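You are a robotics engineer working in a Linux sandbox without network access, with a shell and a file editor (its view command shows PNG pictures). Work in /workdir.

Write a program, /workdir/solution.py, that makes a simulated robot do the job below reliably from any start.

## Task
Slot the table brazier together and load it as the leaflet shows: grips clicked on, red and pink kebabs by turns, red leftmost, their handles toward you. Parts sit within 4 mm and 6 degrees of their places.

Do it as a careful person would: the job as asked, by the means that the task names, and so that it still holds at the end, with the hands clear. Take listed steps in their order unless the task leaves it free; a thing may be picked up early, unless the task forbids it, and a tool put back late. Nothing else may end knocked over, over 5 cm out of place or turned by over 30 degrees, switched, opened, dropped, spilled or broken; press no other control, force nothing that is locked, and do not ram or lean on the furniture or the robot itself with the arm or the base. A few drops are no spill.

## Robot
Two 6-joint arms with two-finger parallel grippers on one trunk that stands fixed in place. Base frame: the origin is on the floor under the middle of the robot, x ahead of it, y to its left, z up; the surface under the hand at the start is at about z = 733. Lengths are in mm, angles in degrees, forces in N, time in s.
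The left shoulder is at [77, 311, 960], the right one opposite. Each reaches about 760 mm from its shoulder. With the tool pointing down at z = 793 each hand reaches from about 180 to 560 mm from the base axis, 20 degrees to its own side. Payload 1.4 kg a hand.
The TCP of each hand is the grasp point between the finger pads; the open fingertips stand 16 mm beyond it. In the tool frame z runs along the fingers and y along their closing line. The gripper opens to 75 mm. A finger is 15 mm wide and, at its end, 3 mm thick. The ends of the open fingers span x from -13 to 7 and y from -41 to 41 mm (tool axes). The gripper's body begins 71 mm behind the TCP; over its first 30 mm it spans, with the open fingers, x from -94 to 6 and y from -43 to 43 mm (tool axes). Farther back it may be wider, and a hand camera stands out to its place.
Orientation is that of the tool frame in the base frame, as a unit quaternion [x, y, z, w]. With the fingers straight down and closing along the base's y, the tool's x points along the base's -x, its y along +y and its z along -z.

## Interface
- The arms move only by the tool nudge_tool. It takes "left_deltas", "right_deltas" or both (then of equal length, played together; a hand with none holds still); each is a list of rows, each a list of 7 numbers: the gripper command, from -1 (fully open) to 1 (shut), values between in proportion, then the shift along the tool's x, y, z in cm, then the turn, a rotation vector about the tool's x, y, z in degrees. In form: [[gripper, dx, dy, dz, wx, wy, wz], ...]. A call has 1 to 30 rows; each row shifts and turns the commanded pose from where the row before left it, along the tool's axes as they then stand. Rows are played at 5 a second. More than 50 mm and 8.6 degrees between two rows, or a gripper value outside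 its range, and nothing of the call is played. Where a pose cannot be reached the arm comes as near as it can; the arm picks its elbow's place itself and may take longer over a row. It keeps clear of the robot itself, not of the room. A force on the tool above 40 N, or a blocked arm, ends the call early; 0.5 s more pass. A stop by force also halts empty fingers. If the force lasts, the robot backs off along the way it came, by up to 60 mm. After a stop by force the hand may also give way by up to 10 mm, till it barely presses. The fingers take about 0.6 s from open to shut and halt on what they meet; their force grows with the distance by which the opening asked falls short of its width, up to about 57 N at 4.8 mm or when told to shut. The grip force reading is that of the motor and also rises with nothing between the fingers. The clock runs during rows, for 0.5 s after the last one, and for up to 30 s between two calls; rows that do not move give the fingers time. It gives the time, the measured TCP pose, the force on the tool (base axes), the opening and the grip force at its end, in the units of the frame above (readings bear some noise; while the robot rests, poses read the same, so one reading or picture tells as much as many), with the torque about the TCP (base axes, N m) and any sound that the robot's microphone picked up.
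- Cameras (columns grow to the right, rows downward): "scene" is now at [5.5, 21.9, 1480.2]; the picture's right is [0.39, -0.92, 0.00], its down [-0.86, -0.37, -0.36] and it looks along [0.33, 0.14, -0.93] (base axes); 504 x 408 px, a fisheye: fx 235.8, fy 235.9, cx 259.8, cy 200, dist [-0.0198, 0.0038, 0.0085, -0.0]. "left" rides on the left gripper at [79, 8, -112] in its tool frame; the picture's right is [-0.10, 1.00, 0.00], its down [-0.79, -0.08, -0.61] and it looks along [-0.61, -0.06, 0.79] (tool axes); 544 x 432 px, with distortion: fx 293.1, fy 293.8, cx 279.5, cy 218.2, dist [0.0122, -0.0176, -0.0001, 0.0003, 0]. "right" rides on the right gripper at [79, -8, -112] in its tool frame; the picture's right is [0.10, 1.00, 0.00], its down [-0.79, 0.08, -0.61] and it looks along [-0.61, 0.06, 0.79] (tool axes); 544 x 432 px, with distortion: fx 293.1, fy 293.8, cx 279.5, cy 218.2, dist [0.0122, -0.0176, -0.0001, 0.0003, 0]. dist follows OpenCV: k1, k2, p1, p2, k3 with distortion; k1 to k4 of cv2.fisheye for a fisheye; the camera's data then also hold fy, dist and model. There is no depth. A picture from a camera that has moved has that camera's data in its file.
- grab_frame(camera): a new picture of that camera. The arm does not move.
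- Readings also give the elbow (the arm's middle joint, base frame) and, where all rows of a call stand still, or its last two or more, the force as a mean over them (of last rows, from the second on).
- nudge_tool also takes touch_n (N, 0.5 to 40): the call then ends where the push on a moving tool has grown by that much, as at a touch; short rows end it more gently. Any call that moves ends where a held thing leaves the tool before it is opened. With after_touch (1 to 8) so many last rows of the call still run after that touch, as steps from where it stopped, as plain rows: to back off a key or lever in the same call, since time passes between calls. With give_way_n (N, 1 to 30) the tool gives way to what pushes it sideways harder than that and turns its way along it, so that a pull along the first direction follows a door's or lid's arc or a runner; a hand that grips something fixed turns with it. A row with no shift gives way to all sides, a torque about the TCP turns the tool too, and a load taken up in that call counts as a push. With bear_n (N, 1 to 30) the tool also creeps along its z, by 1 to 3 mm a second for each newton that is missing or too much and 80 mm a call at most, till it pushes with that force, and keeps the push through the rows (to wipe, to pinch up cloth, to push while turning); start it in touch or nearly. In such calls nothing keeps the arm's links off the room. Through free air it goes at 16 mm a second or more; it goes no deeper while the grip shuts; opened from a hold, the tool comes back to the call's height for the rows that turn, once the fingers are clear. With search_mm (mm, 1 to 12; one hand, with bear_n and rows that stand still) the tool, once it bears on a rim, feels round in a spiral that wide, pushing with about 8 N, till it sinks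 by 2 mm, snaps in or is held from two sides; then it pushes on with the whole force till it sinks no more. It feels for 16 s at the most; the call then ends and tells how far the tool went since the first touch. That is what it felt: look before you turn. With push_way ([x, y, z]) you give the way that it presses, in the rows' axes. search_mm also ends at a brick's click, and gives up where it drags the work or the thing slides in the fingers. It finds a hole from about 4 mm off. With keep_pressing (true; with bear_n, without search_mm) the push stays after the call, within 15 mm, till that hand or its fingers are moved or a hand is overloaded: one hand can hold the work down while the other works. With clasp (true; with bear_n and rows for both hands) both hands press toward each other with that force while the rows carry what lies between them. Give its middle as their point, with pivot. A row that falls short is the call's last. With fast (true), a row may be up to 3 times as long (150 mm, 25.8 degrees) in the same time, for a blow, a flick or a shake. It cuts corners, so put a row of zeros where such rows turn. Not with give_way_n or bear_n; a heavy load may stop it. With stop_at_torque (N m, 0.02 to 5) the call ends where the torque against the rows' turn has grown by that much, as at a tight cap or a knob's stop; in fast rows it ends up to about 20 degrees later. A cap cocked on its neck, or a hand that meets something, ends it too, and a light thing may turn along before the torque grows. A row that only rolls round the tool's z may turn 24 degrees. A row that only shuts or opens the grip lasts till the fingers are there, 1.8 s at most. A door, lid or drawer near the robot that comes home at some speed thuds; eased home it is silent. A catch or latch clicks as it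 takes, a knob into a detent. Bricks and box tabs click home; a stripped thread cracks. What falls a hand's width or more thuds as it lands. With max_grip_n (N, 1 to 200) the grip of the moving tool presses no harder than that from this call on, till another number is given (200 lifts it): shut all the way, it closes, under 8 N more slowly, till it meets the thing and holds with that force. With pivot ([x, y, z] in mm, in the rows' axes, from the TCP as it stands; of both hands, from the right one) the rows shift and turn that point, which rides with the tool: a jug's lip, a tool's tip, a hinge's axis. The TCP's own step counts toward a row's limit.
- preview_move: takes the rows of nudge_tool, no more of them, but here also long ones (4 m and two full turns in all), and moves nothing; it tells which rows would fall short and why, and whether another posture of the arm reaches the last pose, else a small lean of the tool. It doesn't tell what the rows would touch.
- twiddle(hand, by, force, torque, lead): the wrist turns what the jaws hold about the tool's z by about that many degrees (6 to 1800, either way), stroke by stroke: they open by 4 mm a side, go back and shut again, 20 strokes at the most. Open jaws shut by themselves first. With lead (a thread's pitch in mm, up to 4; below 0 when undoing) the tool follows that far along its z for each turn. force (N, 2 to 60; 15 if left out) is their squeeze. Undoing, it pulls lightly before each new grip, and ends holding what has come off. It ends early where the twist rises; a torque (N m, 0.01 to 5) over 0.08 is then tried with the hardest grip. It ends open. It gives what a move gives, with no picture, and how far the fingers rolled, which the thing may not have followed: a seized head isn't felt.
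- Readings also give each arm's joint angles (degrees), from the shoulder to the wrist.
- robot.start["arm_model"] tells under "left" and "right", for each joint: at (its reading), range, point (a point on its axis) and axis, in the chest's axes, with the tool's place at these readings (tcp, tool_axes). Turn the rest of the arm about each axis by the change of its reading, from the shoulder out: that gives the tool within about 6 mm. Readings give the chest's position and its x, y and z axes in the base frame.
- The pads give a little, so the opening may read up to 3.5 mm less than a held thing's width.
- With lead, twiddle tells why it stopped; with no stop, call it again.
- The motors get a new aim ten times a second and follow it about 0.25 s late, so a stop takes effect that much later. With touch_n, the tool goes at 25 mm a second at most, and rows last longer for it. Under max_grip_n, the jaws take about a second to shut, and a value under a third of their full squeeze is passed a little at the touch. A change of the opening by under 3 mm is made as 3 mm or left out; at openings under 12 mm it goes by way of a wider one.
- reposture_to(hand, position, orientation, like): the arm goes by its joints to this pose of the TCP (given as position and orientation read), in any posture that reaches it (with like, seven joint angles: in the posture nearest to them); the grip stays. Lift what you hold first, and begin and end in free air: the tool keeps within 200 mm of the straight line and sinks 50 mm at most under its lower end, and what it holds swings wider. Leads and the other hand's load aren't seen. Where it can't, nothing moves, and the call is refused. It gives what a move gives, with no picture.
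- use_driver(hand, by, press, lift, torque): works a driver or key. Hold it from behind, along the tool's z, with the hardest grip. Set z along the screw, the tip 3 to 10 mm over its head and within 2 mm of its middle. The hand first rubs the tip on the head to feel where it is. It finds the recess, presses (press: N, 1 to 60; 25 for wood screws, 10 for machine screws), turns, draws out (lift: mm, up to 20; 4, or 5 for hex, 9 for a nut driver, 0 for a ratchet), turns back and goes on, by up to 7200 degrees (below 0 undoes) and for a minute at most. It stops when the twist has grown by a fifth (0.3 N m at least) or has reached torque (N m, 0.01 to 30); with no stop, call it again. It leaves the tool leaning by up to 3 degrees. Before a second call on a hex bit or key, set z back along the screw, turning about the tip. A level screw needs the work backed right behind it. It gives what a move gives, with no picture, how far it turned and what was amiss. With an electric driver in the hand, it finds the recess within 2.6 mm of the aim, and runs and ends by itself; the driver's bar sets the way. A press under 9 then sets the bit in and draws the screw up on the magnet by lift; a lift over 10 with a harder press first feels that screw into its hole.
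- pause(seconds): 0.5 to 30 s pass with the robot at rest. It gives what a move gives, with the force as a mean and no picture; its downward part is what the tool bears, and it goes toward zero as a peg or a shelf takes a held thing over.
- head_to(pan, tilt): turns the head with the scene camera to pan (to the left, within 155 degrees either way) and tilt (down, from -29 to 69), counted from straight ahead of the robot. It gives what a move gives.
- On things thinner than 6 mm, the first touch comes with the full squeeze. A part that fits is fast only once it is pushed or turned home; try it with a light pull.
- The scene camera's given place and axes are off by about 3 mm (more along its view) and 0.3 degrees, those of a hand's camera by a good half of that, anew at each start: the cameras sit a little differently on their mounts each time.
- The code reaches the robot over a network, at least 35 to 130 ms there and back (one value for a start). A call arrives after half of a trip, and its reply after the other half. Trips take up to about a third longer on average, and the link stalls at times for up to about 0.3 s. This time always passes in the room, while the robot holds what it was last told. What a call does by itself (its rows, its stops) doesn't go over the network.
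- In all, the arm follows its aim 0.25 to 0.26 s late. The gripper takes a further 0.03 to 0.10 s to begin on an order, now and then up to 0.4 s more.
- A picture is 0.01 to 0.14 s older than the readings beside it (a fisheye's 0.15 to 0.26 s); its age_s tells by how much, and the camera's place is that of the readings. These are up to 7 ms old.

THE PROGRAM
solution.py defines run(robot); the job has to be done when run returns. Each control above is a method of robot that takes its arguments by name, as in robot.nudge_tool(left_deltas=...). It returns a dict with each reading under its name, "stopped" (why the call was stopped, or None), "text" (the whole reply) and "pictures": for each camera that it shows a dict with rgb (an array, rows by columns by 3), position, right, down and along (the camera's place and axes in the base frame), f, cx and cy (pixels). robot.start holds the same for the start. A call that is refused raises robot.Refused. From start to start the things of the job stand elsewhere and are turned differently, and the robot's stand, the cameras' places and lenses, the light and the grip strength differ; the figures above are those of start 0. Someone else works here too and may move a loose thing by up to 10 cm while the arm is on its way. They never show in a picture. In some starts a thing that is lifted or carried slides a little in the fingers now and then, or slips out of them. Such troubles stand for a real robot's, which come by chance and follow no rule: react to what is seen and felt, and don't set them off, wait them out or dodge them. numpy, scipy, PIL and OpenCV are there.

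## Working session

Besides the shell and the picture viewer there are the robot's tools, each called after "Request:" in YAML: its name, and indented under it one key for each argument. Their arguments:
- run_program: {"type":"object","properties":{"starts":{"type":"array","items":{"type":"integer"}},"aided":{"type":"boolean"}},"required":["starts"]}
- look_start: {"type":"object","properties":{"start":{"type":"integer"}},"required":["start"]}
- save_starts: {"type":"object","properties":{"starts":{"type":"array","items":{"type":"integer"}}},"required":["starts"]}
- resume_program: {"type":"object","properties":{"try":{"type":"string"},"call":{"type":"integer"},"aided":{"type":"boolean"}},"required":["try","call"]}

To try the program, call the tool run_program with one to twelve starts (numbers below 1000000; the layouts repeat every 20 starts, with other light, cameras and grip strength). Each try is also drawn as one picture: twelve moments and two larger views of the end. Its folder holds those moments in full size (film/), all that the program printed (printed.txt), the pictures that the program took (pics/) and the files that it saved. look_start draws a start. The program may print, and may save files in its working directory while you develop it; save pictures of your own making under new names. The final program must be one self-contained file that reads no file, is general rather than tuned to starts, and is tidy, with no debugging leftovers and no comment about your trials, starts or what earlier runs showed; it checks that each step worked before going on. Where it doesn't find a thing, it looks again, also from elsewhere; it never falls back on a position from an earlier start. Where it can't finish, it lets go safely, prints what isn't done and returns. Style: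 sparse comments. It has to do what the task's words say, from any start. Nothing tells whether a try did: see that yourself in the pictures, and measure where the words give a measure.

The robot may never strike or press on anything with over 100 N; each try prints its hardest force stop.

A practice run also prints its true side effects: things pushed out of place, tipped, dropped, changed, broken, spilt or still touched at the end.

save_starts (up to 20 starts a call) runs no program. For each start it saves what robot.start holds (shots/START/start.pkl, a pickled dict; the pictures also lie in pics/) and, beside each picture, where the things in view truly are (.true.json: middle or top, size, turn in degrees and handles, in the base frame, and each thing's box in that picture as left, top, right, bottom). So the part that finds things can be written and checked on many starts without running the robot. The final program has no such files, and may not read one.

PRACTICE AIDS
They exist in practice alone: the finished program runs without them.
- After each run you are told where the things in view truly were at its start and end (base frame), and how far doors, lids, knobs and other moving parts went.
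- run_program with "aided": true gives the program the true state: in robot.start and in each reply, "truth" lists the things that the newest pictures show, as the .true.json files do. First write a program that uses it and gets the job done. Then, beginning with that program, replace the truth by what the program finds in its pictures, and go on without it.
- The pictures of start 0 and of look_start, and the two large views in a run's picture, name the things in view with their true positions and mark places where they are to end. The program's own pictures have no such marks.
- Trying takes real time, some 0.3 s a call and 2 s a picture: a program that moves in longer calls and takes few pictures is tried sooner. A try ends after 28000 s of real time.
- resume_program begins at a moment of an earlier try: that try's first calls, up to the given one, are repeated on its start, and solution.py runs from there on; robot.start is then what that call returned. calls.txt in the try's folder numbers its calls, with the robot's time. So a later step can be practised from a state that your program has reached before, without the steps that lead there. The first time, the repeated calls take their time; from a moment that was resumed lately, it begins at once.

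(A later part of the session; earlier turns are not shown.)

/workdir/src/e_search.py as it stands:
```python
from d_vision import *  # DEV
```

```bash
cd /workdir; cat src/f_motion.py src/g_looking.py
```

```text
from e_search import *  # DEV


# ---------------------------------------------------------------- motion

class Setback(Exception):
    """A step did not work out; the job looks again and retries."""


PARKED = {hand: np.array([42.0 * SIDE[hand], -25, 28, 80, 0, 0]) for hand in HANDS}
JOINT_FRICTION = np.array([0.03, 0.24, 0.08, 0.22, 0.24, 0.26])
JOINT_GIVE = np.array([0.17, 0.17, 0.17, 4.0, 4.0, 4.0])
DECK = np.array([152.0, 412.0, 895.0])


def distance_to(belief, names, points, reach=60.0):
    """Distance from each point to the nearest of the things; exact only below `reach`."""
    flat = points.reshape(-1, 3).astype(np.float32)
    out = np.full(len(flat), reach, np.float32)
    for name in names:
        s, T = belief.shape(name), inv(belief.pose(name)).astype(np.float32)
        local = flat @ T[:3, :3].T + T[:3, 3]
        near = np.flatnonzero(((local > s.corners.min(0) - reach) & (local < s.corners.max(0) + reach)).all(1))
        if len(near):
            heights = s.planes[:, :3].astype(np.float32) @ local[near].T + s.planes[:, 3:].astype(np.float32)
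            ends = np.cumsum(s.counts)
            for a, b in zip(ends - s.counts, ends):
                out[near] = np.minimum(out[near], heights[a:b].max(0))
    return out.reshape(points.shape[:-1])


def clearance(belief, hand, tools, opening=None, ignore=(), loads=None, reach=40.0, sink=0.0):
    """Least distance of the hand, its arm and what it holds from everything else, for each tool pose."""
    if loads is None:
        loads = {name: belief.relative(name, hand)[0] for name in belief.held(hand)}
    shape = hand_shape(hand, round(belief.opening[hand] if opening is None else opening))
    skin = np.vstack([shape.skin] + [carry(T, belief.shape(name).skin) for name, T in loads.items()])
    points = carry(tools, skin)
    names = [n for n in list(belief.things) + [OTHER[hand]] if n not in ignore and n not in loads]
    sparse, own = points[..., ::5, :], arm_spheres(hand, tools)
    x, y, z = np.moveaxis(sparse, -1, 0)
    gaps = [distance_to(belief, names, points, reach), points[..., 2] - TABLE + sink * (skin[:, 2] > -20),
            np.hypot(x + 10, y) - 90, np.maximum(np.maximum(x - DECK[0], np.abs(y) - DECK[1]), z - DECK[2]),
            y - belief.fence[0], belief.fence[1] - y, own[..., 1] - ARM_RADII - belief.fence[0],
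            distance_to(belief, names, own, reach + 55) - ARM_RADII, own[..., 2] - ARM_RADII - TABLE]
    if OTHER[hand] not in ignore:
        other = arm_spheres(OTHER[hand], belief.pose(OTHER[hand]))
        gaps += [(norm(sparse[..., None, :] - other) - ARM_RADII).min(-1),
                 (norm(own[..., None, :] - other) - ARM_RADII - ARM_RADII[:, None]).min(-1)]
    return np.min([g.min(-1) for g in gaps], 0)


def effort(hand, a, b):
    """Roughly the seconds that a move between two sets of joint angles takes."""
    A, B = forward(hand, a), forward(hand, b)
    return np.maximum(norm(A[..., :3, 3] - B[..., :3, 3]) / 200, norm(a - b) / 45)


def plan_path(belief, hand, goal, margin=22.0):
    """Motor angles from here to the goal by a lazy roadmap search, or None."""
    start = belief.joints[hand]
    ends = belief.true_tool(hand, np.array([start, goal]))
    room = clearance(belief, hand, ends)

    def free(joints):
        tools = belief.true_tool(hand, joints)
        away = norm(tools[:, None, :3, 3] - ends[:, :3, 3])
        needed = np.minimum(margin, (room - 2.5 + 0.12 * away).min(1))
        return clearance(belief, hand, tools, reach=margin + 5) >= needed

    def joined(a, b):
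        path = np.linspace(a, b, int(effort(hand, a, b) * 12) + 3)[1:-1]
        return free(path[::3]).all() and free(path).all()

    if joined(start, goal):
        return [goal]
    rng = np.random.default_rng(1)
    for count in (60, 250):
        share = np.r_[np.zeros(4), np.ones(4), np.clip(rng.uniform(-0.2, 1.2, count), 0, 1)]
        offsets = np.c_[rng.normal(-20, 50, count), rng.normal(0, 50, count), rng.uniform(0, 220, count)]
        offsets = np.vstack([np.outer([30, 60, 100, 150] * 2, UP), offsets])
        tilts = np.vstack([np.zeros((8, 6)), np.c_[np.zeros((count, 3)), rng.normal(0, count / 15 + 8, (count, 3))]])
        tools = shift(*offsets.T) @ belief.true_tool(hand, start + share[:, None] * (goal - start)) @ from_vector(tilts)
        nodes, spare = belief.solve(hand, tools)
        nodes = nodes[spare > 2]
        nodes = np.vstack([start, goal, nodes[free(nodes)] if len(nodes) else nodes])
        cost = effort(hand, nodes[:, None], nodes[None]) + 0.3
        cost[0, 1] = cost[1, 0] = np.inf
        checked = set()
        while len(checked) < 150:
            length, before = dijkstra(np.where(np.isfinite(cost), cost, 0), indices=1, return_predecessors=True)
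            if not np.isfinite(length[0]):
                break
            route = [0]
            while route[-1] != 1:
                route.append(before[route[-1]])
            for i, j in zip(route, route[1:]):
                if (i, j) not in checked:
                    checked.add((i, j))
                    if not joined(nodes[i], nodes[j]):
                        cost[i, j] = cost[j, i] = np.inf
                        break
            else:
                return list(nodes[route[1:]])
    return None


class Rig:
    """The robot's arms and cameras, tied to the belief."""

    def __init__(self, robot):
        self.robot, self.belief = robot, Belief()
        self.tool, self.lens, self.aim, self.command, self.drag, self.trim, self.asked = ({} for _ in range(7))
        self.take(robot.start)
        for camera, picture in robot.start["pictures"].items():
            self.mount(camera, picture)
        for hand in HANDS:
            self.aim[hand] = self.command[hand] = self.belief.joints[hand]
            self.drag[hand], self.trim[hand], self.asked[hand] = np.zeros(6), np.zeros(6), 75.0

    def take(self, reply):
        self.reply = reply
        for hand in HANDS:
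            T = shift(*reply[hand + "_position"])
            T[:3, :3] = Rotation.from_quat(reply[hand + "_orientation"]).as_matrix()
            self.tool[hand] = T
            self.belief.read(hand, T, reply[hand + "_grip_width"])
        return reply

    def mount(self, camera, picture):
        C = frame(picture["right"], picture["down"], picture["along"], picture["position"])
        C[:3, :3] = Rotation.from_matrix(C[:3, :3]).as_matrix()
        if camera in HANDS:
            C = inv(self.tool[camera]) @ C
            if norm(C[:3, 3] - CAMERA_PLACE[camera]) < 4:
                C[:3, 3] = CAMERA_PLACE[camera]
        self.belief.mounts[camera], self.lens[camera] = C, View(camera, picture)

    def picture(self, camera):
        picture = self.robot.grab_frame(camera=camera)["pictures"][camera]
        if camera not in HANDS:
            self.mount(camera, picture)
        return View(camera, picture)

    def play(self, hand, poses, **options):
        """Sends the steps between commanded poses as rows. Returns why the move was stopped, or None."""
        steps = to_vector(inv(poses[:-1]) @ poses[1:]) * (0.1, 0.1, 0.1, 1, 1, 1)
        rows = np.c_[np.full(len(steps), 1 - self.asked[hand] / 37.5), steps].tolist()
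        for k in range(0, len(rows), 30):
            reply = self.take(self.robot.nudge_tool(**{hand + "_deltas": rows[k:k + 30]}, **options))
            if reply["stopped"]:
                self.aim[hand] = self.belief.joints[hand]
                self.command[hand] = self.aim[hand] + self.lead(hand, self.aim[hand]) + self.drag[hand]
                return reply["stopped"]
        return None

    def lead(self, hand, joints):
        """What the command needs beyond the motor angles to bear the load."""
        return self.trim[hand] - JOINT_GIVE * self.belief.torques(hand, joints, links=False)

    def follow(self, hand, path, speed=220.0, contact=False, **options):
        """Moves through motor angles, leading each joint by its friction. In contact the lag is kept."""
        knots = [self.aim[hand]] + list(path)
        dense = np.vstack([np.linspace(a, b, 30)[k > 0:] for k, (a, b) in enumerate(zip(knots, knots[1:]))])
        tools = forward(hand, dense)
        far, angle = gap(tools[:-1], tools[1:])
        rows = np.r_[0, np.cumsum(np.maximum(far / (speed / 5), angle / min(7.0, speed / 15)) + 1e-6)]
        steps = np.ones(int(rows[-1]) + 1)
        if len(steps) > 2:
            steps = np.r_[0.5, steps, 0.4]
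        marks = np.r_[0, np.cumsum(steps), steps.sum()] * rows[-1] / steps.sum()
        joints = np.column_stack([np.interp(marks, rows, column) for column in dense.T])
        drags = [self.drag[hand]]
        for step in np.diff(joints, axis=0):
            drags.append(np.clip(drags[-1] + 4 * step, -JOINT_FRICTION, JOINT_FRICTION))
        commands = joints + drags + self.lead(hand, joints)
        commands[0] = self.command[hand]
        commands[1:] = np.clip(commands[1:], *LIMITS)
        self.aim[hand], self.drag[hand], self.command[hand] = joints[-1], drags[-1], commands[-1]
        stopped = self.play(hand, forward(hand, commands), **options)
        if not contact and not stopped:
            miss = 0.75 * (self.aim[hand] - self.belief.joints[hand])
            self.aim[hand] = self.aim[hand] - miss
            if self.belief.held(hand):
                self.trim[hand] = self.trim[hand] + miss
            else:
                self.command[hand] = self.command[hand] - miss
        return stopped

    def relax(self, hand):
        """Ends all pushing and bearing, so that the hand stays put when it lets go."""
        self.aim[hand], self.trim[hand], self.drag[hand] = self.belief.joints[hand], np.zeros(6), np.zeros(6)
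        self.play(hand, forward(hand, np.linspace(self.command[hand], self.aim[hand], 4)))
        self.command[hand] = self.aim[hand]

    def lag(self, hand):
        """How far the tool stands from where it was sent."""
        return self.tool[hand][:3, 3] - forward(hand, self.aim[hand])[:3, 3]

    def settle(self, hand, T, within=1.2, tries=3):
        """Takes out what the soft joints leave between the tool and T."""
        for _ in range(tries):
            A = self.belief.pose(hand)
            if max(norm((A - T)[:3, 3] * (1, 1, 0.5)), 2 * gap(A, T)[1]) < within:
                break
            if self.follow(hand, [self.belief.solve(hand, T)[0]], 60):
                raise Setback("the hand met something")

    def travel(self, hand, goal, margin=22.0):
        """Free move around everything, to motor angles."""
        if norm(goal - self.belief.joints[hand]) < 0.3:
            return
        path = plan_path(self.belief, hand, goal, margin)
        if path is None:
            raise Setback("no way there")
        if self.follow(hand, path, 150 if self.belief.held(hand) else 220):
            raise Setback("the move was stopped")
        if gap(self.tool[hand], forward(hand, goal))[0] > 20:
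            raise Setback("the arm fell short")

    def go(self, hand, T, margin=22.0):
        goal, spare = self.belief.solve(hand, T)
        if spare < 0:
            raise Setback("out of reach")
        self.travel(hand, goal, margin)

    def park(self, hand):
        if norm(PARKED[hand] - self.belief.joints[hand]) > 4:
            self.travel(hand, PARKED[hand])

    def glide(self, hand, T, speed=80.0, within=None, **options):
        """Straight move. Returns why it was stopped, or None."""
        A = self.belief.true_tool(hand, self.aim[hand])
        step = to_vector(inv(A) @ T)
        shares = np.linspace(0, 1, int(norm(step[:3]) / 15 + norm(step[3:]) / 6) + 2)[1:]
        path, spare = self.belief.solve(hand, A @ from_vector(shares[:, None] * step))
        if spare.min() < -1.5:
            raise Setback("out of reach")
        stopped = self.follow(hand, path, speed, **options)
        if within and not stopped:
            self.settle(hand, T, within)
        return stopped

    def jaws(self, hand, opening, force=200):
        self.asked[hand] = float(np.clip(opening, 0, 75))
        self.play(hand, shift(np.zeros(2)), max_grip_n=force)
        return self.belief.opening[hand]
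from f_motion import *  # DEV


# ---------------------------------------------------------------- looking

LANDMARKS = ("base", "grate", "briquette", "end_plate", "side_plate", "grip", "tray", "red_kebab", "pink_kebab")


def centre(belief, name):
    return carry(belief.pose(name), [belief.shape(name).middle])[0]


def viewpoints(belief, hand, targets, distances, rng, count=500):
    """Random tool poses from which the hand's camera sees one of the points past the fingers."""
    targets = np.atleast_2d(targets)
    targets = targets[rng.integers(len(targets), size=count)]
    way = targets - shoulder(hand)
    joints = np.zeros((count, 6))
    joints[:, 0] = np.arctan2(way[:, 1], way[:, 0]) / DEG
    joints[:, 3:] = rng.uniform((25, -45, -105), (105, 45, 105), (count, 3))
    tools = forward(hand, joints)
    rays = unit(np.c_[rng.uniform(-0.38, -0.1, count), rng.uniform(-0.2, 0.2, count), np.ones(count)])
    seen = CAMERA_PLACE[hand] + rays * rng.uniform(*distances, (count, 1))
    tools[:, :3, 3] = targets - np.einsum("nij,nj->ni", tools[:, :3, :3], seen)
    joints, spare = belief.solve(hand, tools)
    return joints[spare > 6]


def doubt_after(belief, view, names, H, root):
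    """Log volume of the uncertainty of H x that a picture of these things would leave."""
    information = np.eye(root.shape[1])
    E = visible_edges(belief, view, names)
    if E is not None:
        J = np.einsum("nk,nkr->nr", E.across, linearise(belief, view, E, root)[1])
        information += (J.T * E.count * np.where(norm(E.contrast) > 0, 0.5, 0.15) / E.sigma ** 2) @ J
    A = H @ root
    return np.linalg.slogdet(A @ np.linalg.solve(information, A.T) + 0.04 * np.eye(len(H)))[1] / 2


class Watcher(Rig):
    """Keeps the belief true to the pictures."""

    def __init__(self, robot):
        super().__init__(robot)
        self.rng = np.random.default_rng(0)

    def slack(self, name):
        """How a thing may have moved unnoticed: in the fingers, in its seat or on the table."""
        parent = self.belief.things[name].parent
        if parent in HANDS:
            return [4, 0.5, 4, 1.5, 8, 1.5], self.belief.pose(parent)
        return ([2, 2, 3, 2, 2, 2] if parent else [6, 6, 0.3, 0.3, 0.3, 4]), shift(*centre(self.belief, name))

    def observe(self, camera, focus=(), extra=3):
        """Takes a picture and fits the things in focus and a few others. Returns the fits by name."""
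        B, view = self.belief, self.picture(camera)
        if camera in HANDS and not B.held(camera) and B.spread(view.key, camera)[1] > 0.12:
            fit(B, view, [camera])
        names = B.named(*LANDMARKS)
        E = visible_edges(B, view, names)
        weight = np.zeros(len(names)) if E is None else np.bincount(
            E.owner, E.count * np.where(norm(E.contrast) > 0, 1, 0.3), len(names))
        others = [names[k] for k in np.argsort(-weight) if weight[k] > 6 and names[k] not in focus]
        anchors = [name for name in others if B.things[name].parent not in HANDS]
        if anchors and B.spread(view.key, anchors[0])[3:].max() > 1.0:
            fit(B, view, anchors[:6])
        fits = {name: track(B, view, name) for name in others[:extra]}
        fits.update({name: track(B, view, name, self.slack(name)) for name in focus})
        return fits

    def aim_camera(self, hand, targets, names, H, distances=(230, 330), margin=35.0, tries=14):
        """Takes the hand to where a picture of the named things tells most about H x."""
        B = self.belief
        joints = viewpoints(B, hand, targets, distances, self.rng)[:90]
        if len(joints):
            joints = joints[clearance(B, hand, B.true_tool(hand, joints), reach=margin + 5) >= margin][:tries]
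        variance, axes = np.linalg.eigh(B.P)
        root, here, costs = axes * np.sqrt(np.maximum(variance, 0)), B.joints[hand], []
        for candidate in joints:
            B.joints[hand] = candidate
            costs.append(doubt_after(B, self.lens[hand], names, H, root) + 0.25 * effort(hand, here, candidate))
        B.joints[hand] = here
        for k in np.argsort(costs)[:3]:
            if plan_path(B, hand, joints[k], 0.75 * margin) is not None:
                self.travel(hand, joints[k], 0.75 * margin)
                return True
        return False

    def calibrate(self, hand, views=6):
        """Learns how the arm's readings err, from views of the things on its side of the table."""
        B = self.belief
        names = B.named(*LANDMARKS)
        targets = [centre(B, n) for n in names if (centre(B, n)[1] - 30) * SIDE[hand] > -120]
        H = np.vstack([np.eye(len(B.x))[B.blocks[hand, part]] / np.c_[ARM_ERRORS[part]] * 6
                       for part in ("zero", "sag", "stand")])
        for k in range(views):
            wary = B.spread(hand)[3:].max() > 1.0
            if self.aim_camera(hand, targets, names, H, (330, 400) if wary else (230, 340), 80 if wary else 45):
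                self.observe(hand, extra=6)
        self.park(hand)
```

```bash
cd /workdir; cat src/h_grasps.py src/i_handling.py; cat solution.py
```

```text
from g_looking import *  # DEV


# ---------------------------------------------------------------- grasps

X_AXIS, Y_AXIS = np.eye(3)[:2]
GRASP = np.dtype([("pose", float, (4, 4)), ("held", float, (4, 4)), ("cost", float), ("give", float), ("push", float),
                  ("width", float), ("opening", float), ("force", float), ("style", "U5")])
TIP_GAP = 1.5


def span(limit, step):
    return np.arange(-limit, limit + 1, step)


def pinches(points, closing, leans, bite, width, opening, give=0.0, cost=0.0, force=200, style="flat"):
    """Tool poses on a thing. The fingertips reach `bite` past a point, or up to `give` less where the table is in
    the way, and lean from the thing's upright about the closing line."""
    rows = []
    for (k, point), y, lean in itertools.product(enumerate(points), (closing, -closing), leans):
        T = frame(np.cross(UP, y), y, -UP, point) @ turn("y", lean) @ shift(z=bite - 16)
        rows.append((T, T, cost + 0.5 * (k > 0), give, 0, width, opening, force, style))
    return rows


def ledge_pinches():
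    """Pinches on the ledge of a fallen end plate. Taken askew, the plate turns square to the pads as it lifts."""
    rows = []
    for face, sign, skew, lean in itertools.product((1, -1), (1, -1), span(60, 5), span(45, 15)):
        y, z = sign * UP, -face * Y_AXIS
        square = frame(np.cross(y, z), y, z, (0, face * 9.5, LEDGE - 2))
        T = square @ turn("x", skew) @ turn("y", lean)
        width = 4 * np.cos(skew * DEG) + 12.5 * abs(np.sin(skew * DEG))
        opening = 2 * round(max(width + 9, 19) / 2)
        tips = np.array(list(itertools.product((-5.5, 6.5), (-opening / 2 - 3, opening / 2 + 3), (16,))))
        depth = ((face * carry(T, tips)[:, 1]).min() - 2) / -(face * T[1, 2])
        push = (opening - width) / 2 * abs(np.tan(skew * DEG)) + 2
        held = square @ turn("y", lean) @ shift(z=-10 - abs(skew) / 10)
        rows.append((T @ shift(z=depth), held, 2 + (skew / 18) ** 2 + (lean / 40) ** 2, 0, push, 4, opening, 200, "ledge"))
    return rows


GRASPS = dict(
    end_plate=pinches([(0, 0, 96), (35, 0, 80), (-35, 0, 80)], Y_AXIS, span(50, 10), 8, 3, 24) + ledge_pinches()
    + pinches([(0, 0, 110)], X_AXIS, span(40, 10), 5, 30, 50, cost=3, style="edge"),
    side_plate=pinches([(0, 0, 55), (38, 0, 55), (-38, 0, 55)], Y_AXIS, span(50, 10), 10, 3, 22),
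    grate=pinches([(0, 0, 19)], X_AXIS, span(32, 8), 8, 5, 28),
    briquette=pinches([(0, 0, 0), (15, 0, 0), (-15, 0, 0)], Y_AXIS, span(40, 10), 4, 36, 58, force=20, style="edge"),
    grip=pinches([(0, 0, 16)], Y_AXIS, span(40, 10), 8, 13, 34)
    + pinches([(0, 0, 11)], X_AXIS, span(127.5, 7.5), 7, 60, 75, give=7, cost=1),
    red_kebab=pinches([(-112, 0, 0), (-135, 0, 0)], Y_AXIS, span(48, 8), 5, 15, 32))
GRASPS["pink_kebab"] = GRASPS["red_kebab"]


def lowest(hand, tools, openings):
    """Height over the table of the open hand's lowest corner."""
    out = np.zeros(len(tools))
    for size in set(openings):
        out[openings == size] = carry(tools[openings == size], hand_shape(hand, size).corners)[..., 2].min(-1)
    return out - TABLE


def grasps_at(hand, kind, T):
    """The grasps that the table leaves on a thing at T."""
    choices = np.array(GRASPS[kind], GRASP).view(np.recarray)
    tools = T @ choices.pose
    back = np.maximum(TIP_GAP - lowest(hand, tools, choices.opening), 0) / np.maximum(-tools[:, 2, 2], 1e-3)
    choices.cost += np.where((back <= choices.give) & (tools[:, 2, 2] < -0.3), 0.2 * back, np.inf)
    choices.pose, choices.held = (poses @ shift(z=-np.minimum(back, choices.give)) for poses in (choices.pose, choices.held))
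    return choices


def inside(shape, points):
    """Distance of points from a shape, both in its frame."""
    heights = points @ shape.planes[:, :3].T + shape.planes[:, 3]
    return np.maximum.reduceat(heights, np.cumsum(shape.counts) - shape.counts, -1).min(-1)


def headroom(belief, name, T, tools):
    """The lift that brings the fingertips clear of the thing's top."""
    return carry(T, belief.shape(name).corners)[:, 2].max() - carry(tools, [(0, 0, 16)])[..., 0, 2] + 15


def rate(belief, hand, name, T, choices, rise=0.0, careful=True):
    """Cost of each grasp while the thing is at T; infinite where it cannot be done."""
    tools = T @ choices.pose
    lifted = shift(z=np.maximum(headroom(belief, name, T, tools), rise)) @ tools
    spare = np.minimum(belief.solve(hand, tools)[1], belief.solve(hand, lifted)[1] + 1)
    tilt = np.arccos(np.clip(-tools[:, 2, 2], -1, 1)) / DEG
    possible = (spare > 2.5) & np.isfinite(choices.cost) & (lowest(hand, tools, choices.opening) > 0)
    cost = np.where(possible, (tilt / 40) ** 2 + 8 / np.maximum(spare, 1), np.inf)
    for size in set(choices.opening[possible & careful]):
        k = np.flatnonzero((choices.opening == size) & possible)
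        room = clearance(belief, hand, np.array([tools[k], lifted[k]]), size, (name, OTHER[hand]), {}, 12, 12).min(0)
        own = inside(belief.shape(name), carry(choices.pose[k], hand_shape(hand, size).skin)).min(-1)
        cost[k] += np.where((room > 2) & (own > 0.2), 0.2 * (12 - room), np.inf)
    return cost
from h_grasps import *  # DEV


# ---------------------------------------------------------------- handling

def note(*words):  # DEV
    pass  # DEV


class Lost(Setback):
    """A thing is not where it was believed to be."""

    def __init__(self, name):
        super().__init__(f"lost sight of the {name}")
        self.name = name


class Handler(Watcher):
    """Picks things up, passes them from hand to hand and puts them down."""

    def confirm(self, name, *cameras):
        """Makes sure by the first camera that shows it well that the thing is where it is believed to be."""
        for camera in cameras:
            found = self.observe(camera, [name])[name]
            if found.ok and found.seen > 5:
                return
        raise Lost(name)

    def close_on(self, hand, name, g):
        B = self.belief
        width = self.jaws(hand, 0, g.force)
        note("closed", width, to_vector(B.relative(name, hand, g.pose)[0]))  # DEV
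        if not max(g.width - 6, 1) < width < g.width + (13 if g.style == "ledge" else 4):
            self.jaws(hand, g.opening)
            return False
        B.attach(name, hand)
        if g.style == "ledge":
            B.put(name, "end_plate", inv(g.held), [0.01] * 6, hand)
            B.loosen(name, [3, 0.5, 2.5, 3, 4, 1], B.pose(hand))
        else:
            B.loosen(name, [0.7, 4, 0.7, 4, 1, 4], B.pose(hand))
            B.constrain(name, hand, np.eye(4), [99, 0.3, 99, 0.4 if g.style == "flat" else 3, 99, 0.6], g.pose)
        return True

    def let_go(self, hand, name, opening, parent=None):
        self.belief.attach(name, parent)
        self.relax(hand)
        self.jaws(hand, opening)

    def pick(self, hand, name, g, rise):
        B = self.belief

        def over(height):
            return shift(z=height) @ B.pose(name) @ g.pose

        high = headroom(B, name, B.pose(name), over(0))
        self.park(OTHER[hand])
        self.jaws(hand, g.opening)
        for _ in range(3):
            self.go(hand, over(high))
            self.confirm(name, hand)
            if gap(B.pose(hand), over(high))[0] < 8:
                break
        self.settle(hand, over(high), 2)
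        self.glide(hand, over(min(12, high / 2)), 70, within=1.5)
        self.glide(hand, over(0) @ shift(z=g.push), 40, contact=True)
        note("at grasp", self.lag(hand))  # DEV
        if not self.close_on(hand, name, g):
            self.glide(hand, shift(z=high) @ B.pose(hand))
            raise Setback(f"missed the {name}")
        if self.glide(hand, shift(z=max(high, rise)) @ over(0) if g.style != "ledge" else shift(z=rise) @ B.pose(hand), 50):
            raise Setback(f"the {name} did not come along")
        self.confirm(name, hand, "scene")
        note("in hand", B.opening[hand], to_vector(B.relative(name, hand, g.held)[0]))  # DEV

    def meeting(self, giver, name, choices, costs):
        """A pose in the air at which the other hand can take the thing, and its grasp there."""
        B, taker = self.belief, OTHER[giver]
        local = B.relative(name, giver)[0]
        giving = hand_shape(giver, round(B.opening[giver]) + 20)
        apart = np.array([min(inside(giving, carry(local @ g.pose @ shift(z=-back), hand_shape(taker, g.opening).skin)).min()
                              for back in (0, 25, 50)) if np.isfinite(cost) else 0 for g, cost in zip(choices, costs)])
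        usable = np.flatnonzero(apart > 6)
        usable = usable[np.argsort((costs + 20 / np.maximum(apart, 1))[usable])[:24]]
        joints = self.rng.uniform((-70, 0, 0, -20, -70, -110), (10, 0, 0, 100, 70, 110), (1500, 6))
        tools = forward(giver, joints * (SIDE[giver], 1, 1, 1, 1, 1))
        tools[:, :3, 3] = self.rng.uniform((320, -90, 920), (470, 130, 1030), (len(tools), 3))
        spare = B.solve(giver, tools @ shift(z=-40))[1]
        spare = np.minimum(spare, B.solve(giver, tools)[1])
        tools, spare = tools[spare > 8], spare[spare > 8]
        taking = tools[:, None] @ local @ choices.pose[usable]
        spare = np.minimum(spare[:, None], np.minimum(B.solve(taker, taking)[1], B.solve(taker, taking @ shift(z=-55))[1]))
        cost = np.where(spare > 8, 40 / spare, np.inf) + (costs + 20 / np.maximum(apart, 1))[usable]
        cost += 1.5 * (tools[:, None, 2, 2] + taking[..., 2, 2])
        before = dict(B.joints)
        try:
            for i, k in zip(*np.unravel_index(np.argsort(cost, None)[:80], cost.shape)):
                g = choices[usable[k]]
                B.joints[giver] = B.solve(giver, tools[i])[0]
                both = np.array([taking[i, k], taking[i, k] @ shift(z=-55)])
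                if (np.isfinite(cost[i, k]) and clearance(B, giver, tools[i], ignore=[taker]) > 25
                        and clearance(B, taker, both, g.opening, [name, giver]).min() > 25
                        and clearance(B, taker, both, g.opening, [name]).min() > 6):
                    return tools[i], g
        finally:
            B.joints.update(before)
        raise Setback(f"no way to pass the {name} over")

    def hand_over(self, giver, name, choices, costs):
        B, taker = self.belief, OTHER[giver]
        T, g = self.meeting(giver, name, choices, costs)

        def before(distance):
            return B.pose(name) @ g.pose @ shift(z=-distance)

        self.park(taker)
        self.go(giver, T)
        self.confirm(name, giver, "scene")
        self.jaws(taker, g.opening)
        self.go(taker, before(55))
        self.confirm(name, taker, giver)
        self.glide(taker, before(42), 60, within=2)
        self.observe(taker, [name])
        self.settle(taker, before(42), 2)
        self.glide(taker, before(0), 50, contact=True)
        note("taking", self.lag(taker))  # DEV
        opening = B.opening[giver] + 25
        if not self.close_on(taker, name, g):
            self.glide(taker, B.pose(taker) @ shift(z=-55))
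            raise Setback(f"missed the {name}")
        self.follow(taker, [B.joints[taker]], contact=True)
        self.relax(giver)
        self.jaws(giver, opening)
        self.glide(giver, B.pose(giver) @ shift(z=-40))
        self.park(giver)
        self.confirm(name, taker, "scene")
        return g

    def put(self, hand, name, place, opening):
        """Lowers the held thing into its place and lets go."""
        B, helper = self.belief, OTHER[hand]
        focus = [name] + ["base"] * (place.parent is not None)

        def over(height):
            return shift(z=height) @ B.pose(place.parent) @ place.pose @ inv(B.relative(name, hand)[0])

        def off():
            return to_vector(inv(place.pose) @ B.relative(name, place.parent)[0])

        self.park(helper)
        self.go(hand, over(place.rise))
        self.observe(hand, focus)
        self.settle(hand, over(place.rise), 3)
        cameras = [hand]
        if place.tight:
            B.loosen(name, [0.7, 0.2, 0.7, 0.2, 0.7, 0.2], B.pose(hand))
            mouth = carry(B.pose(place.parent) @ place.pose, [(0, 0, place.entry)])
            if self.aim_camera(helper, mouth, focus, B.relative(name, "base")[1], (190, 320), 45):
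                cameras.insert(0, helper)
        for attempt in range(4):
            self.glide(hand, over(place.entry + 8), 60, within=2)
            if place.tight:
                for camera in cameras:
                    self.observe(camera, focus)
                note("mouth", off(), B.spread(name, place.parent))  # DEV
                self.settle(hand, over(place.entry + 8))
            for height in sorted({max(place.entry - 10, -4), -4}, reverse=True):
                self.glide(hand, over(height), 40, contact=True)
                note("down", height, off(), self.lag(hand))  # DEV
                if off()[2] > max(height, 0) + 5:
                    break
            else:
                break
        else:
            self.glide(hand, over(place.rise))
            raise Setback(f"the {name} does not go in")
        self.let_go(hand, name, opening, place.parent)
        B.loosen(name, [1.5, 1.5, 1.5, 1.5, 1.5, 1.5])
        self.glide(hand, shift(z=headroom(B, name, B.pose(name), B.pose(hand)) + 10) @ B.pose(hand), 70)
        self.confirm(name, *cameras, "scene")
        note("placed", off())  # DEV
import sys; sys.path[:0]=['/workdir/src','/workdir/dev']
import i_handling
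from i_handling import *
from hook import *
i_handling.note=lambda *a:log('   ',*a)
watch(Watcher)
def tr(R,key):
    return [(t['centre'],t['yaw'],t['tilt']) for t in R.robot.truth if key in t['name']]
def run(robot):
    R=Handler(Recorder(robot)); restore(R,'012_start19',68); B=R.belief; h='left'
    for k in HANDS: R.command[k]=R.aim[k]=B.joints[k]
    name='end_plate2'; snap(B,name)
    G=grasps_at(h,'end_plate',B.pose(name)); c0=rate(B,h,name,B.pose(name),G,80)+G.cost; g=G[c0.argmin()]
    R.pick(h,name,g,90); log(tr(R,'end plate'),state(R,h)); checkpoint(R,'lifted')
    G=np.array(GRASPS['end_plate'],GRASP).view(np.recarray); G=G[G.style=='flat']
    R.hand_over(h,name,G,G.cost); log(tr(R,'end plate'),state(R,'right'))
    checkpoint(R,'handed')
```

```bash
cd /workdir; cat dev/hook.py dev/rec.py dev/mock.py dev/t7.py dev/show.py; grep -A22 "^start 19\|^19" truths.txt | head -40; head -30 truths.txt
```

```text
import sys,os,time,pickle; sys.path[:0]=['/workdir/src','/workdir/dev']
import d_vision, g_looking
from draw import *
from rec import Recorder
np.set_printoptions(precision=1,suppress=True,linewidth=170)
LOG=None; T0=time.time()
def log(*a):
    global LOG
    if LOG is None: LOG=open('dev.log','a')
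    print(*a,file=LOG,flush=True)
def truth_things(B,truth,sig=1.5,seed=0):
    cnt={}; rng=np.random.default_rng(seed)
    for t in truth:
        k,T=true_pose(t); sg=[sig,sig,.3,.1,.1,1]
        if 'plate' in k: sg=[sig,sig,.5,1,.3,1]
        if k in('base','grate','briquette','grip'): T[2,3]+=TABLE-carry(T,SHAPES[k].corners)[:,2].min()
        if t['tilt']>45: sg=[sig,.5,sig,.5,1,.5] if k=='grip' else [2,2,2,2,2,2]
        if 'kebab' in k:
            sg=[2,sig,.5,3,1,1]; T[2,3]=751.7
        cnt[k]=cnt.get(k,0)+1; n=k if k in('base','grate') else f'{k}{cnt[k]}'; B.put(n,k,T,sg)
        if k=='end_plate' and t['tilt'] in(98,99) and t['centre'][2]<=745: snap(B,n)
    sp=min(B.named('side_plate'),key=lambda n:B.pose(n)[0,3])
    B.put('rack','rack',shift(*B.pose(sp)[:2,3],TABLE)@turn('z',-90),[1]*6)
    kb=B.named('red_kebab','pink_kebab')
    B.put('tray','tray',shift(*np.mean([carry(B.pose(n),[[-35,0,0]])[0] for n in kb],0)[:2],TABLE)@turn('z',heading(B.pose(kb[0]))),[2,2,.3,.1,.1,1])
    B.fence=np.array([B.pose('tray')[1,3]-380,B.pose('rack')[1,3]+450])
def watch(cls):
    "logs each observation and keeps picture + belief"
    pic,obs=cls.picture,cls.observe
    def picture(s,c):
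        s._view=pic(s,c); s._before=pickle.dumps(slim(s.belief)); return s._view
    def observe(s,c,focus=(),*a,**k):
        r=obs(s,c,focus,*a,**k); n=s.robot.n
        txt=' '.join(f"{short(n_)}{'*' if n_ in focus else ''}:{f.seen:.0f}/{f.quality*100:.0f}/{f.step:.1f}" for n_,f in r.items())
        log(f'  [{n}] {c[0].upper()} {txt}')
        v=s._view; os.makedirs('obs',exist_ok=True)
        pickle.dump((c,dict(rgb=v.rgb.astype('u1'),f=v.focal[0],fy=v.focal[1],cx=v.centre[0],cy=v.centre[1],dist=v.dist,model='fish' if v.fisheye else ''),s._before,slim(s.belief),txt),open(f'obs/{n}.pk','wb'))
        return r
    cls.picture,cls.observe=picture,observe
def slim(B):
    import copy; B=copy.copy(B); return B
def short(n): return {'end_':'E','side':'S','grat':'G','briq':'Q','grip':'g','red_':'r','pink':'p','base':'B','tray':'T'}.get(n[:4],n)+(n[-1] if n[-1].isdigit() else '')
def checkpoint(R,tag=''):
    d={k:v for k,v in R.__dict__.items() if k not in('robot','_view','_before','reply')}
    pickle.dump(d,open(f'ck{R.robot.n}.pk','wb')); log(f'CHECKPOINT {R.robot.n} {tag} t={time.time()-T0:.0f}')
def restore(R,run,n):
    R.__dict__.update(pickle.load(open(f'/workdir/runs/{run}/ck{n}.pk','rb'))); R.robot.n=n; R.take(R.robot.start)
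def state(R,h):
    r=R.reply; return f"lag{R.lag(h)} F{np.array(r[h+'_wrist_force'])} w{r[h+'_grip_width']} gf{r[h+'_gripper_force']} {r['stopped'] or ''}"
def snap(B,name):
    T=B.pose(name); p=T[:3,3]
    W=shift(p[0],p[1],0)@turn('z',heading(T))@turn('x',99.0); W[2,3]+=TABLE-carry(W,B.shape(name).corners)[:,2].min()
    B.put(name,'end_plate',W,[.2]*6); B.loosen(name,[1.5,1.5,0,0,0,1],shift(*carry(W,[(0,0,62)])[0]))
import pickle,copy,os,time
class Recorder:
    "wraps the robot; logs calls and replies"
    def __init__(s,robot):
        s.r=robot; s.start=robot.start; s.Refused=robot.Refused; s.n=0; s.npic=0; s.f=open('log.pkl','ab'); s.truth=robot.start.get('truth')
        s.dump('start',{},robot.start)
    def dump(s,name,kw,r):
        r=dict(r); r['pictures']={c:{k:v for k,v in p.items() if k!='rgb'} for c,p in (r.get('pictures') or {}).items()}
        pickle.dump((s.n,name,kw,r),s.f); s.f.flush()
    def __getattr__(s,name):
        f=getattr(s.r,name)
        def g(**kw):
            s.n+=1; r=f(**kw); s.dump(name,kw,r)
            if r.get('truth') is not None: s.truth=r['truth']
            return r
        return g
def load(run):
    out=[]
    with open(run+'/log.pkl','rb') as f:
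        while True:
            try: out.append(pickle.load(f))
            except EOFError: return out
# kinematic stand-in for the robot: rows are played exactly, pictures are not looked at
from hook import *
import hook,re
def truths():
    D={}
    for l in open('/workdir/truths.txt'):
        if l.startswith('---'): cur=int(l.split()[1]); D[cur]=[]; continue
        m=re.match(r'\s+(.*?) \[(.*?)\] \[(.*?)\] (\S+) (\S+)',l)
        D[cur].append(dict(name=m[1],centre=eval(m[2]),size=eval(m[3]),yaw=float(m[4]),tilt=float(m[5])))
    return D
class Mock:
    Refused=RuntimeError
    def __init__(s,start):
        s.start=pickle.load(open(f'/workdir/shots/{start}/start.pkl','rb')); s.n=0; s.rows=0
        s.T={h:tool_of(s.start,h) for h in HANDS}; s.w={h:75. for h in HANDS}; s.width=lambda h:0
    def reply(s):
        r=dict(stopped=None,text='',clock=s.rows/5)
        for h in HANDS:
            r.update({h+'_position':s.T[h][:3,3].copy(),h+'_orientation':Rotation.from_matrix(s.T[h][:3,:3]).as_quat(),h+'_grip_width':s.w[h],h+'_wrist_force':[0,0,0],h+'_gripper_force':0})
        return r
    def nudge_tool(s,**kw):
        s.n+=1
        for h in HANDS:
            for r in kw.get(h+'_deltas',[]):
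                v=np.array(r[1:])*(10,10,10,1,1,1); assert norm(v[:3])<=50 and norm(v[3:])<=8.6,v
                s.T[h]=s.T[h]@from_vector(v); s.w[h]=max((1-r[0])*37.5,s.width(h)); s.rows+=1
        return s.reply()
    def head_to(s,**kw): s.n+=1; return s.reply()
    def pause(s,**kw): s.n+=1; return s.reply()
from mock import *
from i_handling import *
D=truths(); h='left'
class Fake(Handler):
    def observe(s,c,focus=(),extra=3): return {n:SimpleNamespace(ok=True,seen=99,quality=1,step=0) for n in focus}
    def close_on(s,hand,name,g):
        s.robot.w[hand]=g.width; s.asked[hand]=g.width; s.belief.put(name,s.belief.things[name].kind,inv(g.held),[.1]*6,hand); return True
    def lead(s,hand,j): return j*0
for s in (19,3,2):
    R=Fake(Mock(s)); B=R.belief; truth_things(B,D[s])
    for k in HANDS: R.park(k)
    a,name=sorted(B.named('end_plate'),key=lambda n:-centre(B,n)[2]); del B.things[a]
    t=time.time(); P=B.pose(name); G=grasps_at(h,'end_plate',P); c=rate(B,h,name,P,G,80)+G.cost; g=G[c.argmin()]
    R.pick(h,name,g,90); print(time.time()-t)
    G=np.array(GRASPS['end_plate'],GRASP).view(np.recarray); G=G[G.style=='flat']
    T,g=R.meeting(h,name,G,G.cost); print(time.time()-t,T[:3,3],T[:3,2],to_vector(g.pose),(T@B.things[name].local@g.pose)[:3,2])
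    R.hand_over(h,name,G,G.cost); print(time.time()-t,R.robot.n)
# show.py RUN n1 n2 ... [-s scale] [-c cols] [-b (prior)] [-r raw]
from draw import *
import pickle,sys,glob
a=sys.argv[1:]; opt=lambda k,d:(type(d)(a.pop(a.index(k)+1)),a.remove(k))[0] if k in a else d
sc=opt('-s',1.0); cols=opt('-c',3); crop=opt('-x',''); flags=[x for x in a if x[0]=='-']; a=[x for x in a if x[0]!='-']
run=sorted(glob.glob(f'/workdir/runs/*{a[0]}*'))[-1]; ims=[]
for n in a[1:]:
    c,p,b0,B,txt=pickle.load(open(f'{run}/obs/{n}.pk','rb'))
    if '-b' in flags: B=pickle.loads(b0)
    if '-r' in flags: B.things={'x':SimpleNamespace(kind='grip',parent=None,local=np.eye(4))}; B.renew(('x',),[1]*6)
    ims.append(overlay(B,View(c,p),list(B.things),scale=sc,text=f'{n} {txt}',crop=[int(x) for x in crop.split(',')] if crop else None))
sheet(ims,min(cols,len(ims)),'/workdir/v/o.png')
--- 0 [258.8, 463.4, 995.6] [351.5, -180.2, 951.1] [23.1, 68.8] [0.0, -0.1, 960.1] [   5.5   21.9 1480.2]
   brazier base [517.0, 102.0, 747.0] [300.0, 205.0, 29.0] -98.0 0 [733.0, 762.0] 
   brazier end plate [605.0, 430.0, 801.0] [180.0, 32.0, 125.0] -90.0 0 [739.0, 864.0] 
   brazier end plate [729.0, 313.0, 762.0] [180.0, 32.0, 125.0] 85.0 64 [720.0, 804.0] 
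   charcoal briquette [309.0, 244.0, 749.0] [86.0, 36.0, 31.0] 134.0 0 [733.0, 764.0] 
   charcoal briquette [319.0, -65.0, 749.0] [86.0, 36.0, 31.0] 107.0 0 [733.0, 764.0] 
   coal grate [313.0, 433.0, 749.0] [229.0, 118.0, 32.0] 81.0 0 [733.0, 765.0] 
   lamb cube kebab [522.0, -347.0, 751.0] [28.0, 250.0, 28.0] -100.0 0 [737.0, 765.0] 
   lamb cube kebab [547.0, -208.0, 751.0] [28.0, 250.0, 28.0] -100.0 0 [737.0, 765.0] 
   lamb cube kebab [556.0, -162.0, 751.0] [28.0, 250.0, 28.0] -100.0 0 [737.0, 765.0] 
   minced kebab [513.0, -393.0, 751.0] [28.0, 250.0, 28.0] -100.0 0 [737.0, 765.0] 
   minced kebab [530.0, -301.0, 751.0] [28.0, 250.0, 28.0] -100.0 0 [737.0, 765.0] 
   minced kebab [539.0, -255.0, 751.0] [28.0, 250.0, 28.0] -100.0 0 [737.0, 765.0] 
   notched side plate [440.0, 430.0, 776.0] [280.0, 3.0, 75.0] -90.0 0 [739.0, 814.0] 
   notched side plate [495.0, 430.0, 776.0] [280.0, 3.0, 75.0] -90.0 0 [739.0, 814.0] 
   wooden carrying grip [310.0, -246.0, 739.0] [60.0, 13.0, 26.0] 115.0 90 [733.0, 746.0] 
   wooden carrying grip [314.0, -158.0, 739.0] [60.0, 13.0, 26.0] 44.0 90 [733.0, 746.0] 
--- 1 [272.3, 26.5, 952.3] [203.1, -518.1, 987.2] [-4.6, 68.8] [-0.0, 0.1, 960.1] [   9.7   -4.5 1480.1]
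   brazier base [561.0, -34.0, 747.0] [300.0, 205.0, 29.0] 95.0 0 [733.0, 762.0] 
   brazier end plate [550.0, 280.0, 801.0] [180.0, 32.0, 125.0] -90.0 0 [739.0, 864.0] 
   brazier end plate [642.0, 371.0, 745.0] [180.0, 32.0, 125.0] -62.0 98 [721.0, 769.0] 
   charcoal briquette [283.0, -157.0, 749.0] [86.0, 36.0, 31.0] -166.0 0 [733.0, 764.0] 
   charcoal briquette [336.0, -72.0, 749.0] [86.0, 36.0, 31.0] 138.0 0 [733.0, 764.0] 
   coal grate [350.0, 221.0, 749.0] [229.0, 118.0, 32.0] -89.0 0 [733.0, 765.0] 
   lamb cube kebab [503.0, -303.0, 751.0] [28.0, 250.0, 28.0] -83.0 0 [737.0, 765.0] 
   lamb cube kebab [509.0, -350.0, 751.0] [28.0, 250.0, 28.0] -83.0 0 [737.0, 765.0] 
   lamb cube kebab [526.0, -490.0, 751.0] [28.0, 250.0, 28.0] -83.0 0 [737.0, 765.0] 
   minced kebab [515.0, -397.0, 751.0] [28.0, 250.0, 28.0] -83.0 0 [737.0, 765.0] 
   minced kebab [520.0, -443.0, 751.0] [28.0, 250.0, 28.0] -83.0 0 [737.0, 765.0] 
   minced kebab [532.0, -537.0, 751.0] [28.0, 250.0, 28.0] -83.0 0 [737.0, 765.0] 
```

Request:
resume_program:
  try: "012_start19"
  call: 68
  aided: true

```text
start 19: the program ran to its end; ended at 164 s after 26 calls; force stops 0; side effects: mangal end is still touched; picture: runs/017_start19/film.png
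truly, at the start (base frame, mm): brazier base middle [527.0, 58.0, 747.0], turned -93.0 degrees; brazier end plate middle [550.0, 380.0, 801.0], turned -90.0 degrees; notched side plate middle [440.0, 380.0, 776.0], turned -90.0 degrees; brazier end plate middle [688.0, 409.0, 744.0], turned -76.0 degrees; notched side plate middle [495.0, 380.0, 776.0], turned -90.0 degrees; coal grate middle [319.0, 430.0, 749.0], turned -88.0 degrees; charcoal briquette middle [360.0, -56.0, 749.0], turned 69.0 degrees; charcoal briquette middle [299.0, 97.0, 749.0], turned 174.0 degrees; lamb cube kebab middle [504.0, -218.0, 751.0], turned -84.0 degrees; minced kebab middle [514.0, -312.0, 751.0], turned -84.0 degrees; lamb cube kebab middle [509.0, -265.0, 751.0], turned -84.0 degrees; minced kebab middle [528.0, -452.0, 751.0], turned -84.0 degrees; lamb cube kebab middle [523.0, -405.0, 751.0], turned -84.0 degrees; minced kebab middle [519.0, -358.0, 751.0], turned -84.0 degrees; wooden carrying grip middle [308.0, -206.0, 739.0], turned 64.0 degrees; wooden carrying grip middle [273.0, -313.0, 746.0], turned -94.0 degrees
truly, at the end (base frame, mm): brazier base middle [527.0, 58.0, 747.0], turned -93.0 degrees; brazier end plate middle [520.0, -64.0, 804.0], turned 177.0 degrees; notched side plate middle [440.0, 380.0, 776.0], turned -90.0 degrees; brazier end plate middle [365.0, 6.0, 986.0], turned 41.0 degrees; notched side plate middle [495.0, 380.0, 776.0], turned -90.0 degrees; coal grate middle [319.0, 430.0, 749.0], turned -88.0 degrees; charcoal briquette middle [360.0, -56.0, 749.0], turned 69.0 degrees; charcoal briquette middle [299.0, 97.0, 749.0], turned 174.0 degrees; lamb cube kebab middle [504.0, -218.0, 751.0], turned -84.0 degrees; minced kebab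 middle [514.0, -312.0, 751.0], turned -84.0 degrees; lamb cube kebab middle [509.0, -265.0, 751.0], turned -84.0 degrees; minced kebab middle [528.0, -452.0, 751.0], turned -84.0 degrees; lamb cube kebab middle [523.0, -405.0, 751.0], turned -84.0 degrees; minced kebab middle [519.0, -358.0, 751.0], turned -84.0 degrees; wooden carrying grip middle [308.0, -206.0, 739.0], turned 64.0 degrees; wooden carrying grip middle [273.0, -313.0, 746.0], turned -94.0 degrees
```

```bash
cd /workdir; cat runs/017_start19/dev.log; cat runs/017_start19/printed.txt | tail -20; ls runs/017_start19/obs
```

```text
  [71] L E2*:47/77/1.5
    at grasp [ 0.9 -0.4  3. ]
    closed 8.6 [-1.   2.3 -2.7 -0.2 -0.3 -0.1]
  [78] L E2*:42/98/2.5
    in hand 4.7 [-0.6  1.1  3.1 -1.  -0.6 -0. ]
[([520.0, -64.0, 804.0], 177.0, 0), ([698.0, 412.0, 820.0], -76.0, 124)] lag[ 0.2 -0.2  0.5] F[-3.4 -0.9 -6.2] w4.7 gf53.1 
CHECKPOINT 78 lifted t=15
  [81] L Q1:17/94/1.2 Q2:11/100/0.3 E2*:45/95/1.6
  [84] R E1:31/86/1.1 B:18/99/2.4 G:10/80/0.5 E2*:39/84/2.3
  [86] R B:18/95/1.3 E1:25/89/2.5 G:10/66/1.3 E2*:43/88/1.7
    taking [-0.8  0.   0.1]
    closed 2.7 [-0.8 -0.2 -0.7  0.4 -0.1 -0.4]
  [94] R G:18/90/3.4 B:17/96/1.1 E1:11/83/1.1 E2*:38/97/1.6
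[([520.0, -64.0, 804.0], 177.0, 0), ([365.0, 6.0, 986.0], 41.0, 48)] lag[0.2 1.1 2.3] F[ 0.5  0.3 -3.9] w2.7 gf53.1 
CHECKPOINT 94 handed t=50
71.pk
78.pk
81.pk
84.pk
86.pk
94.pk
```

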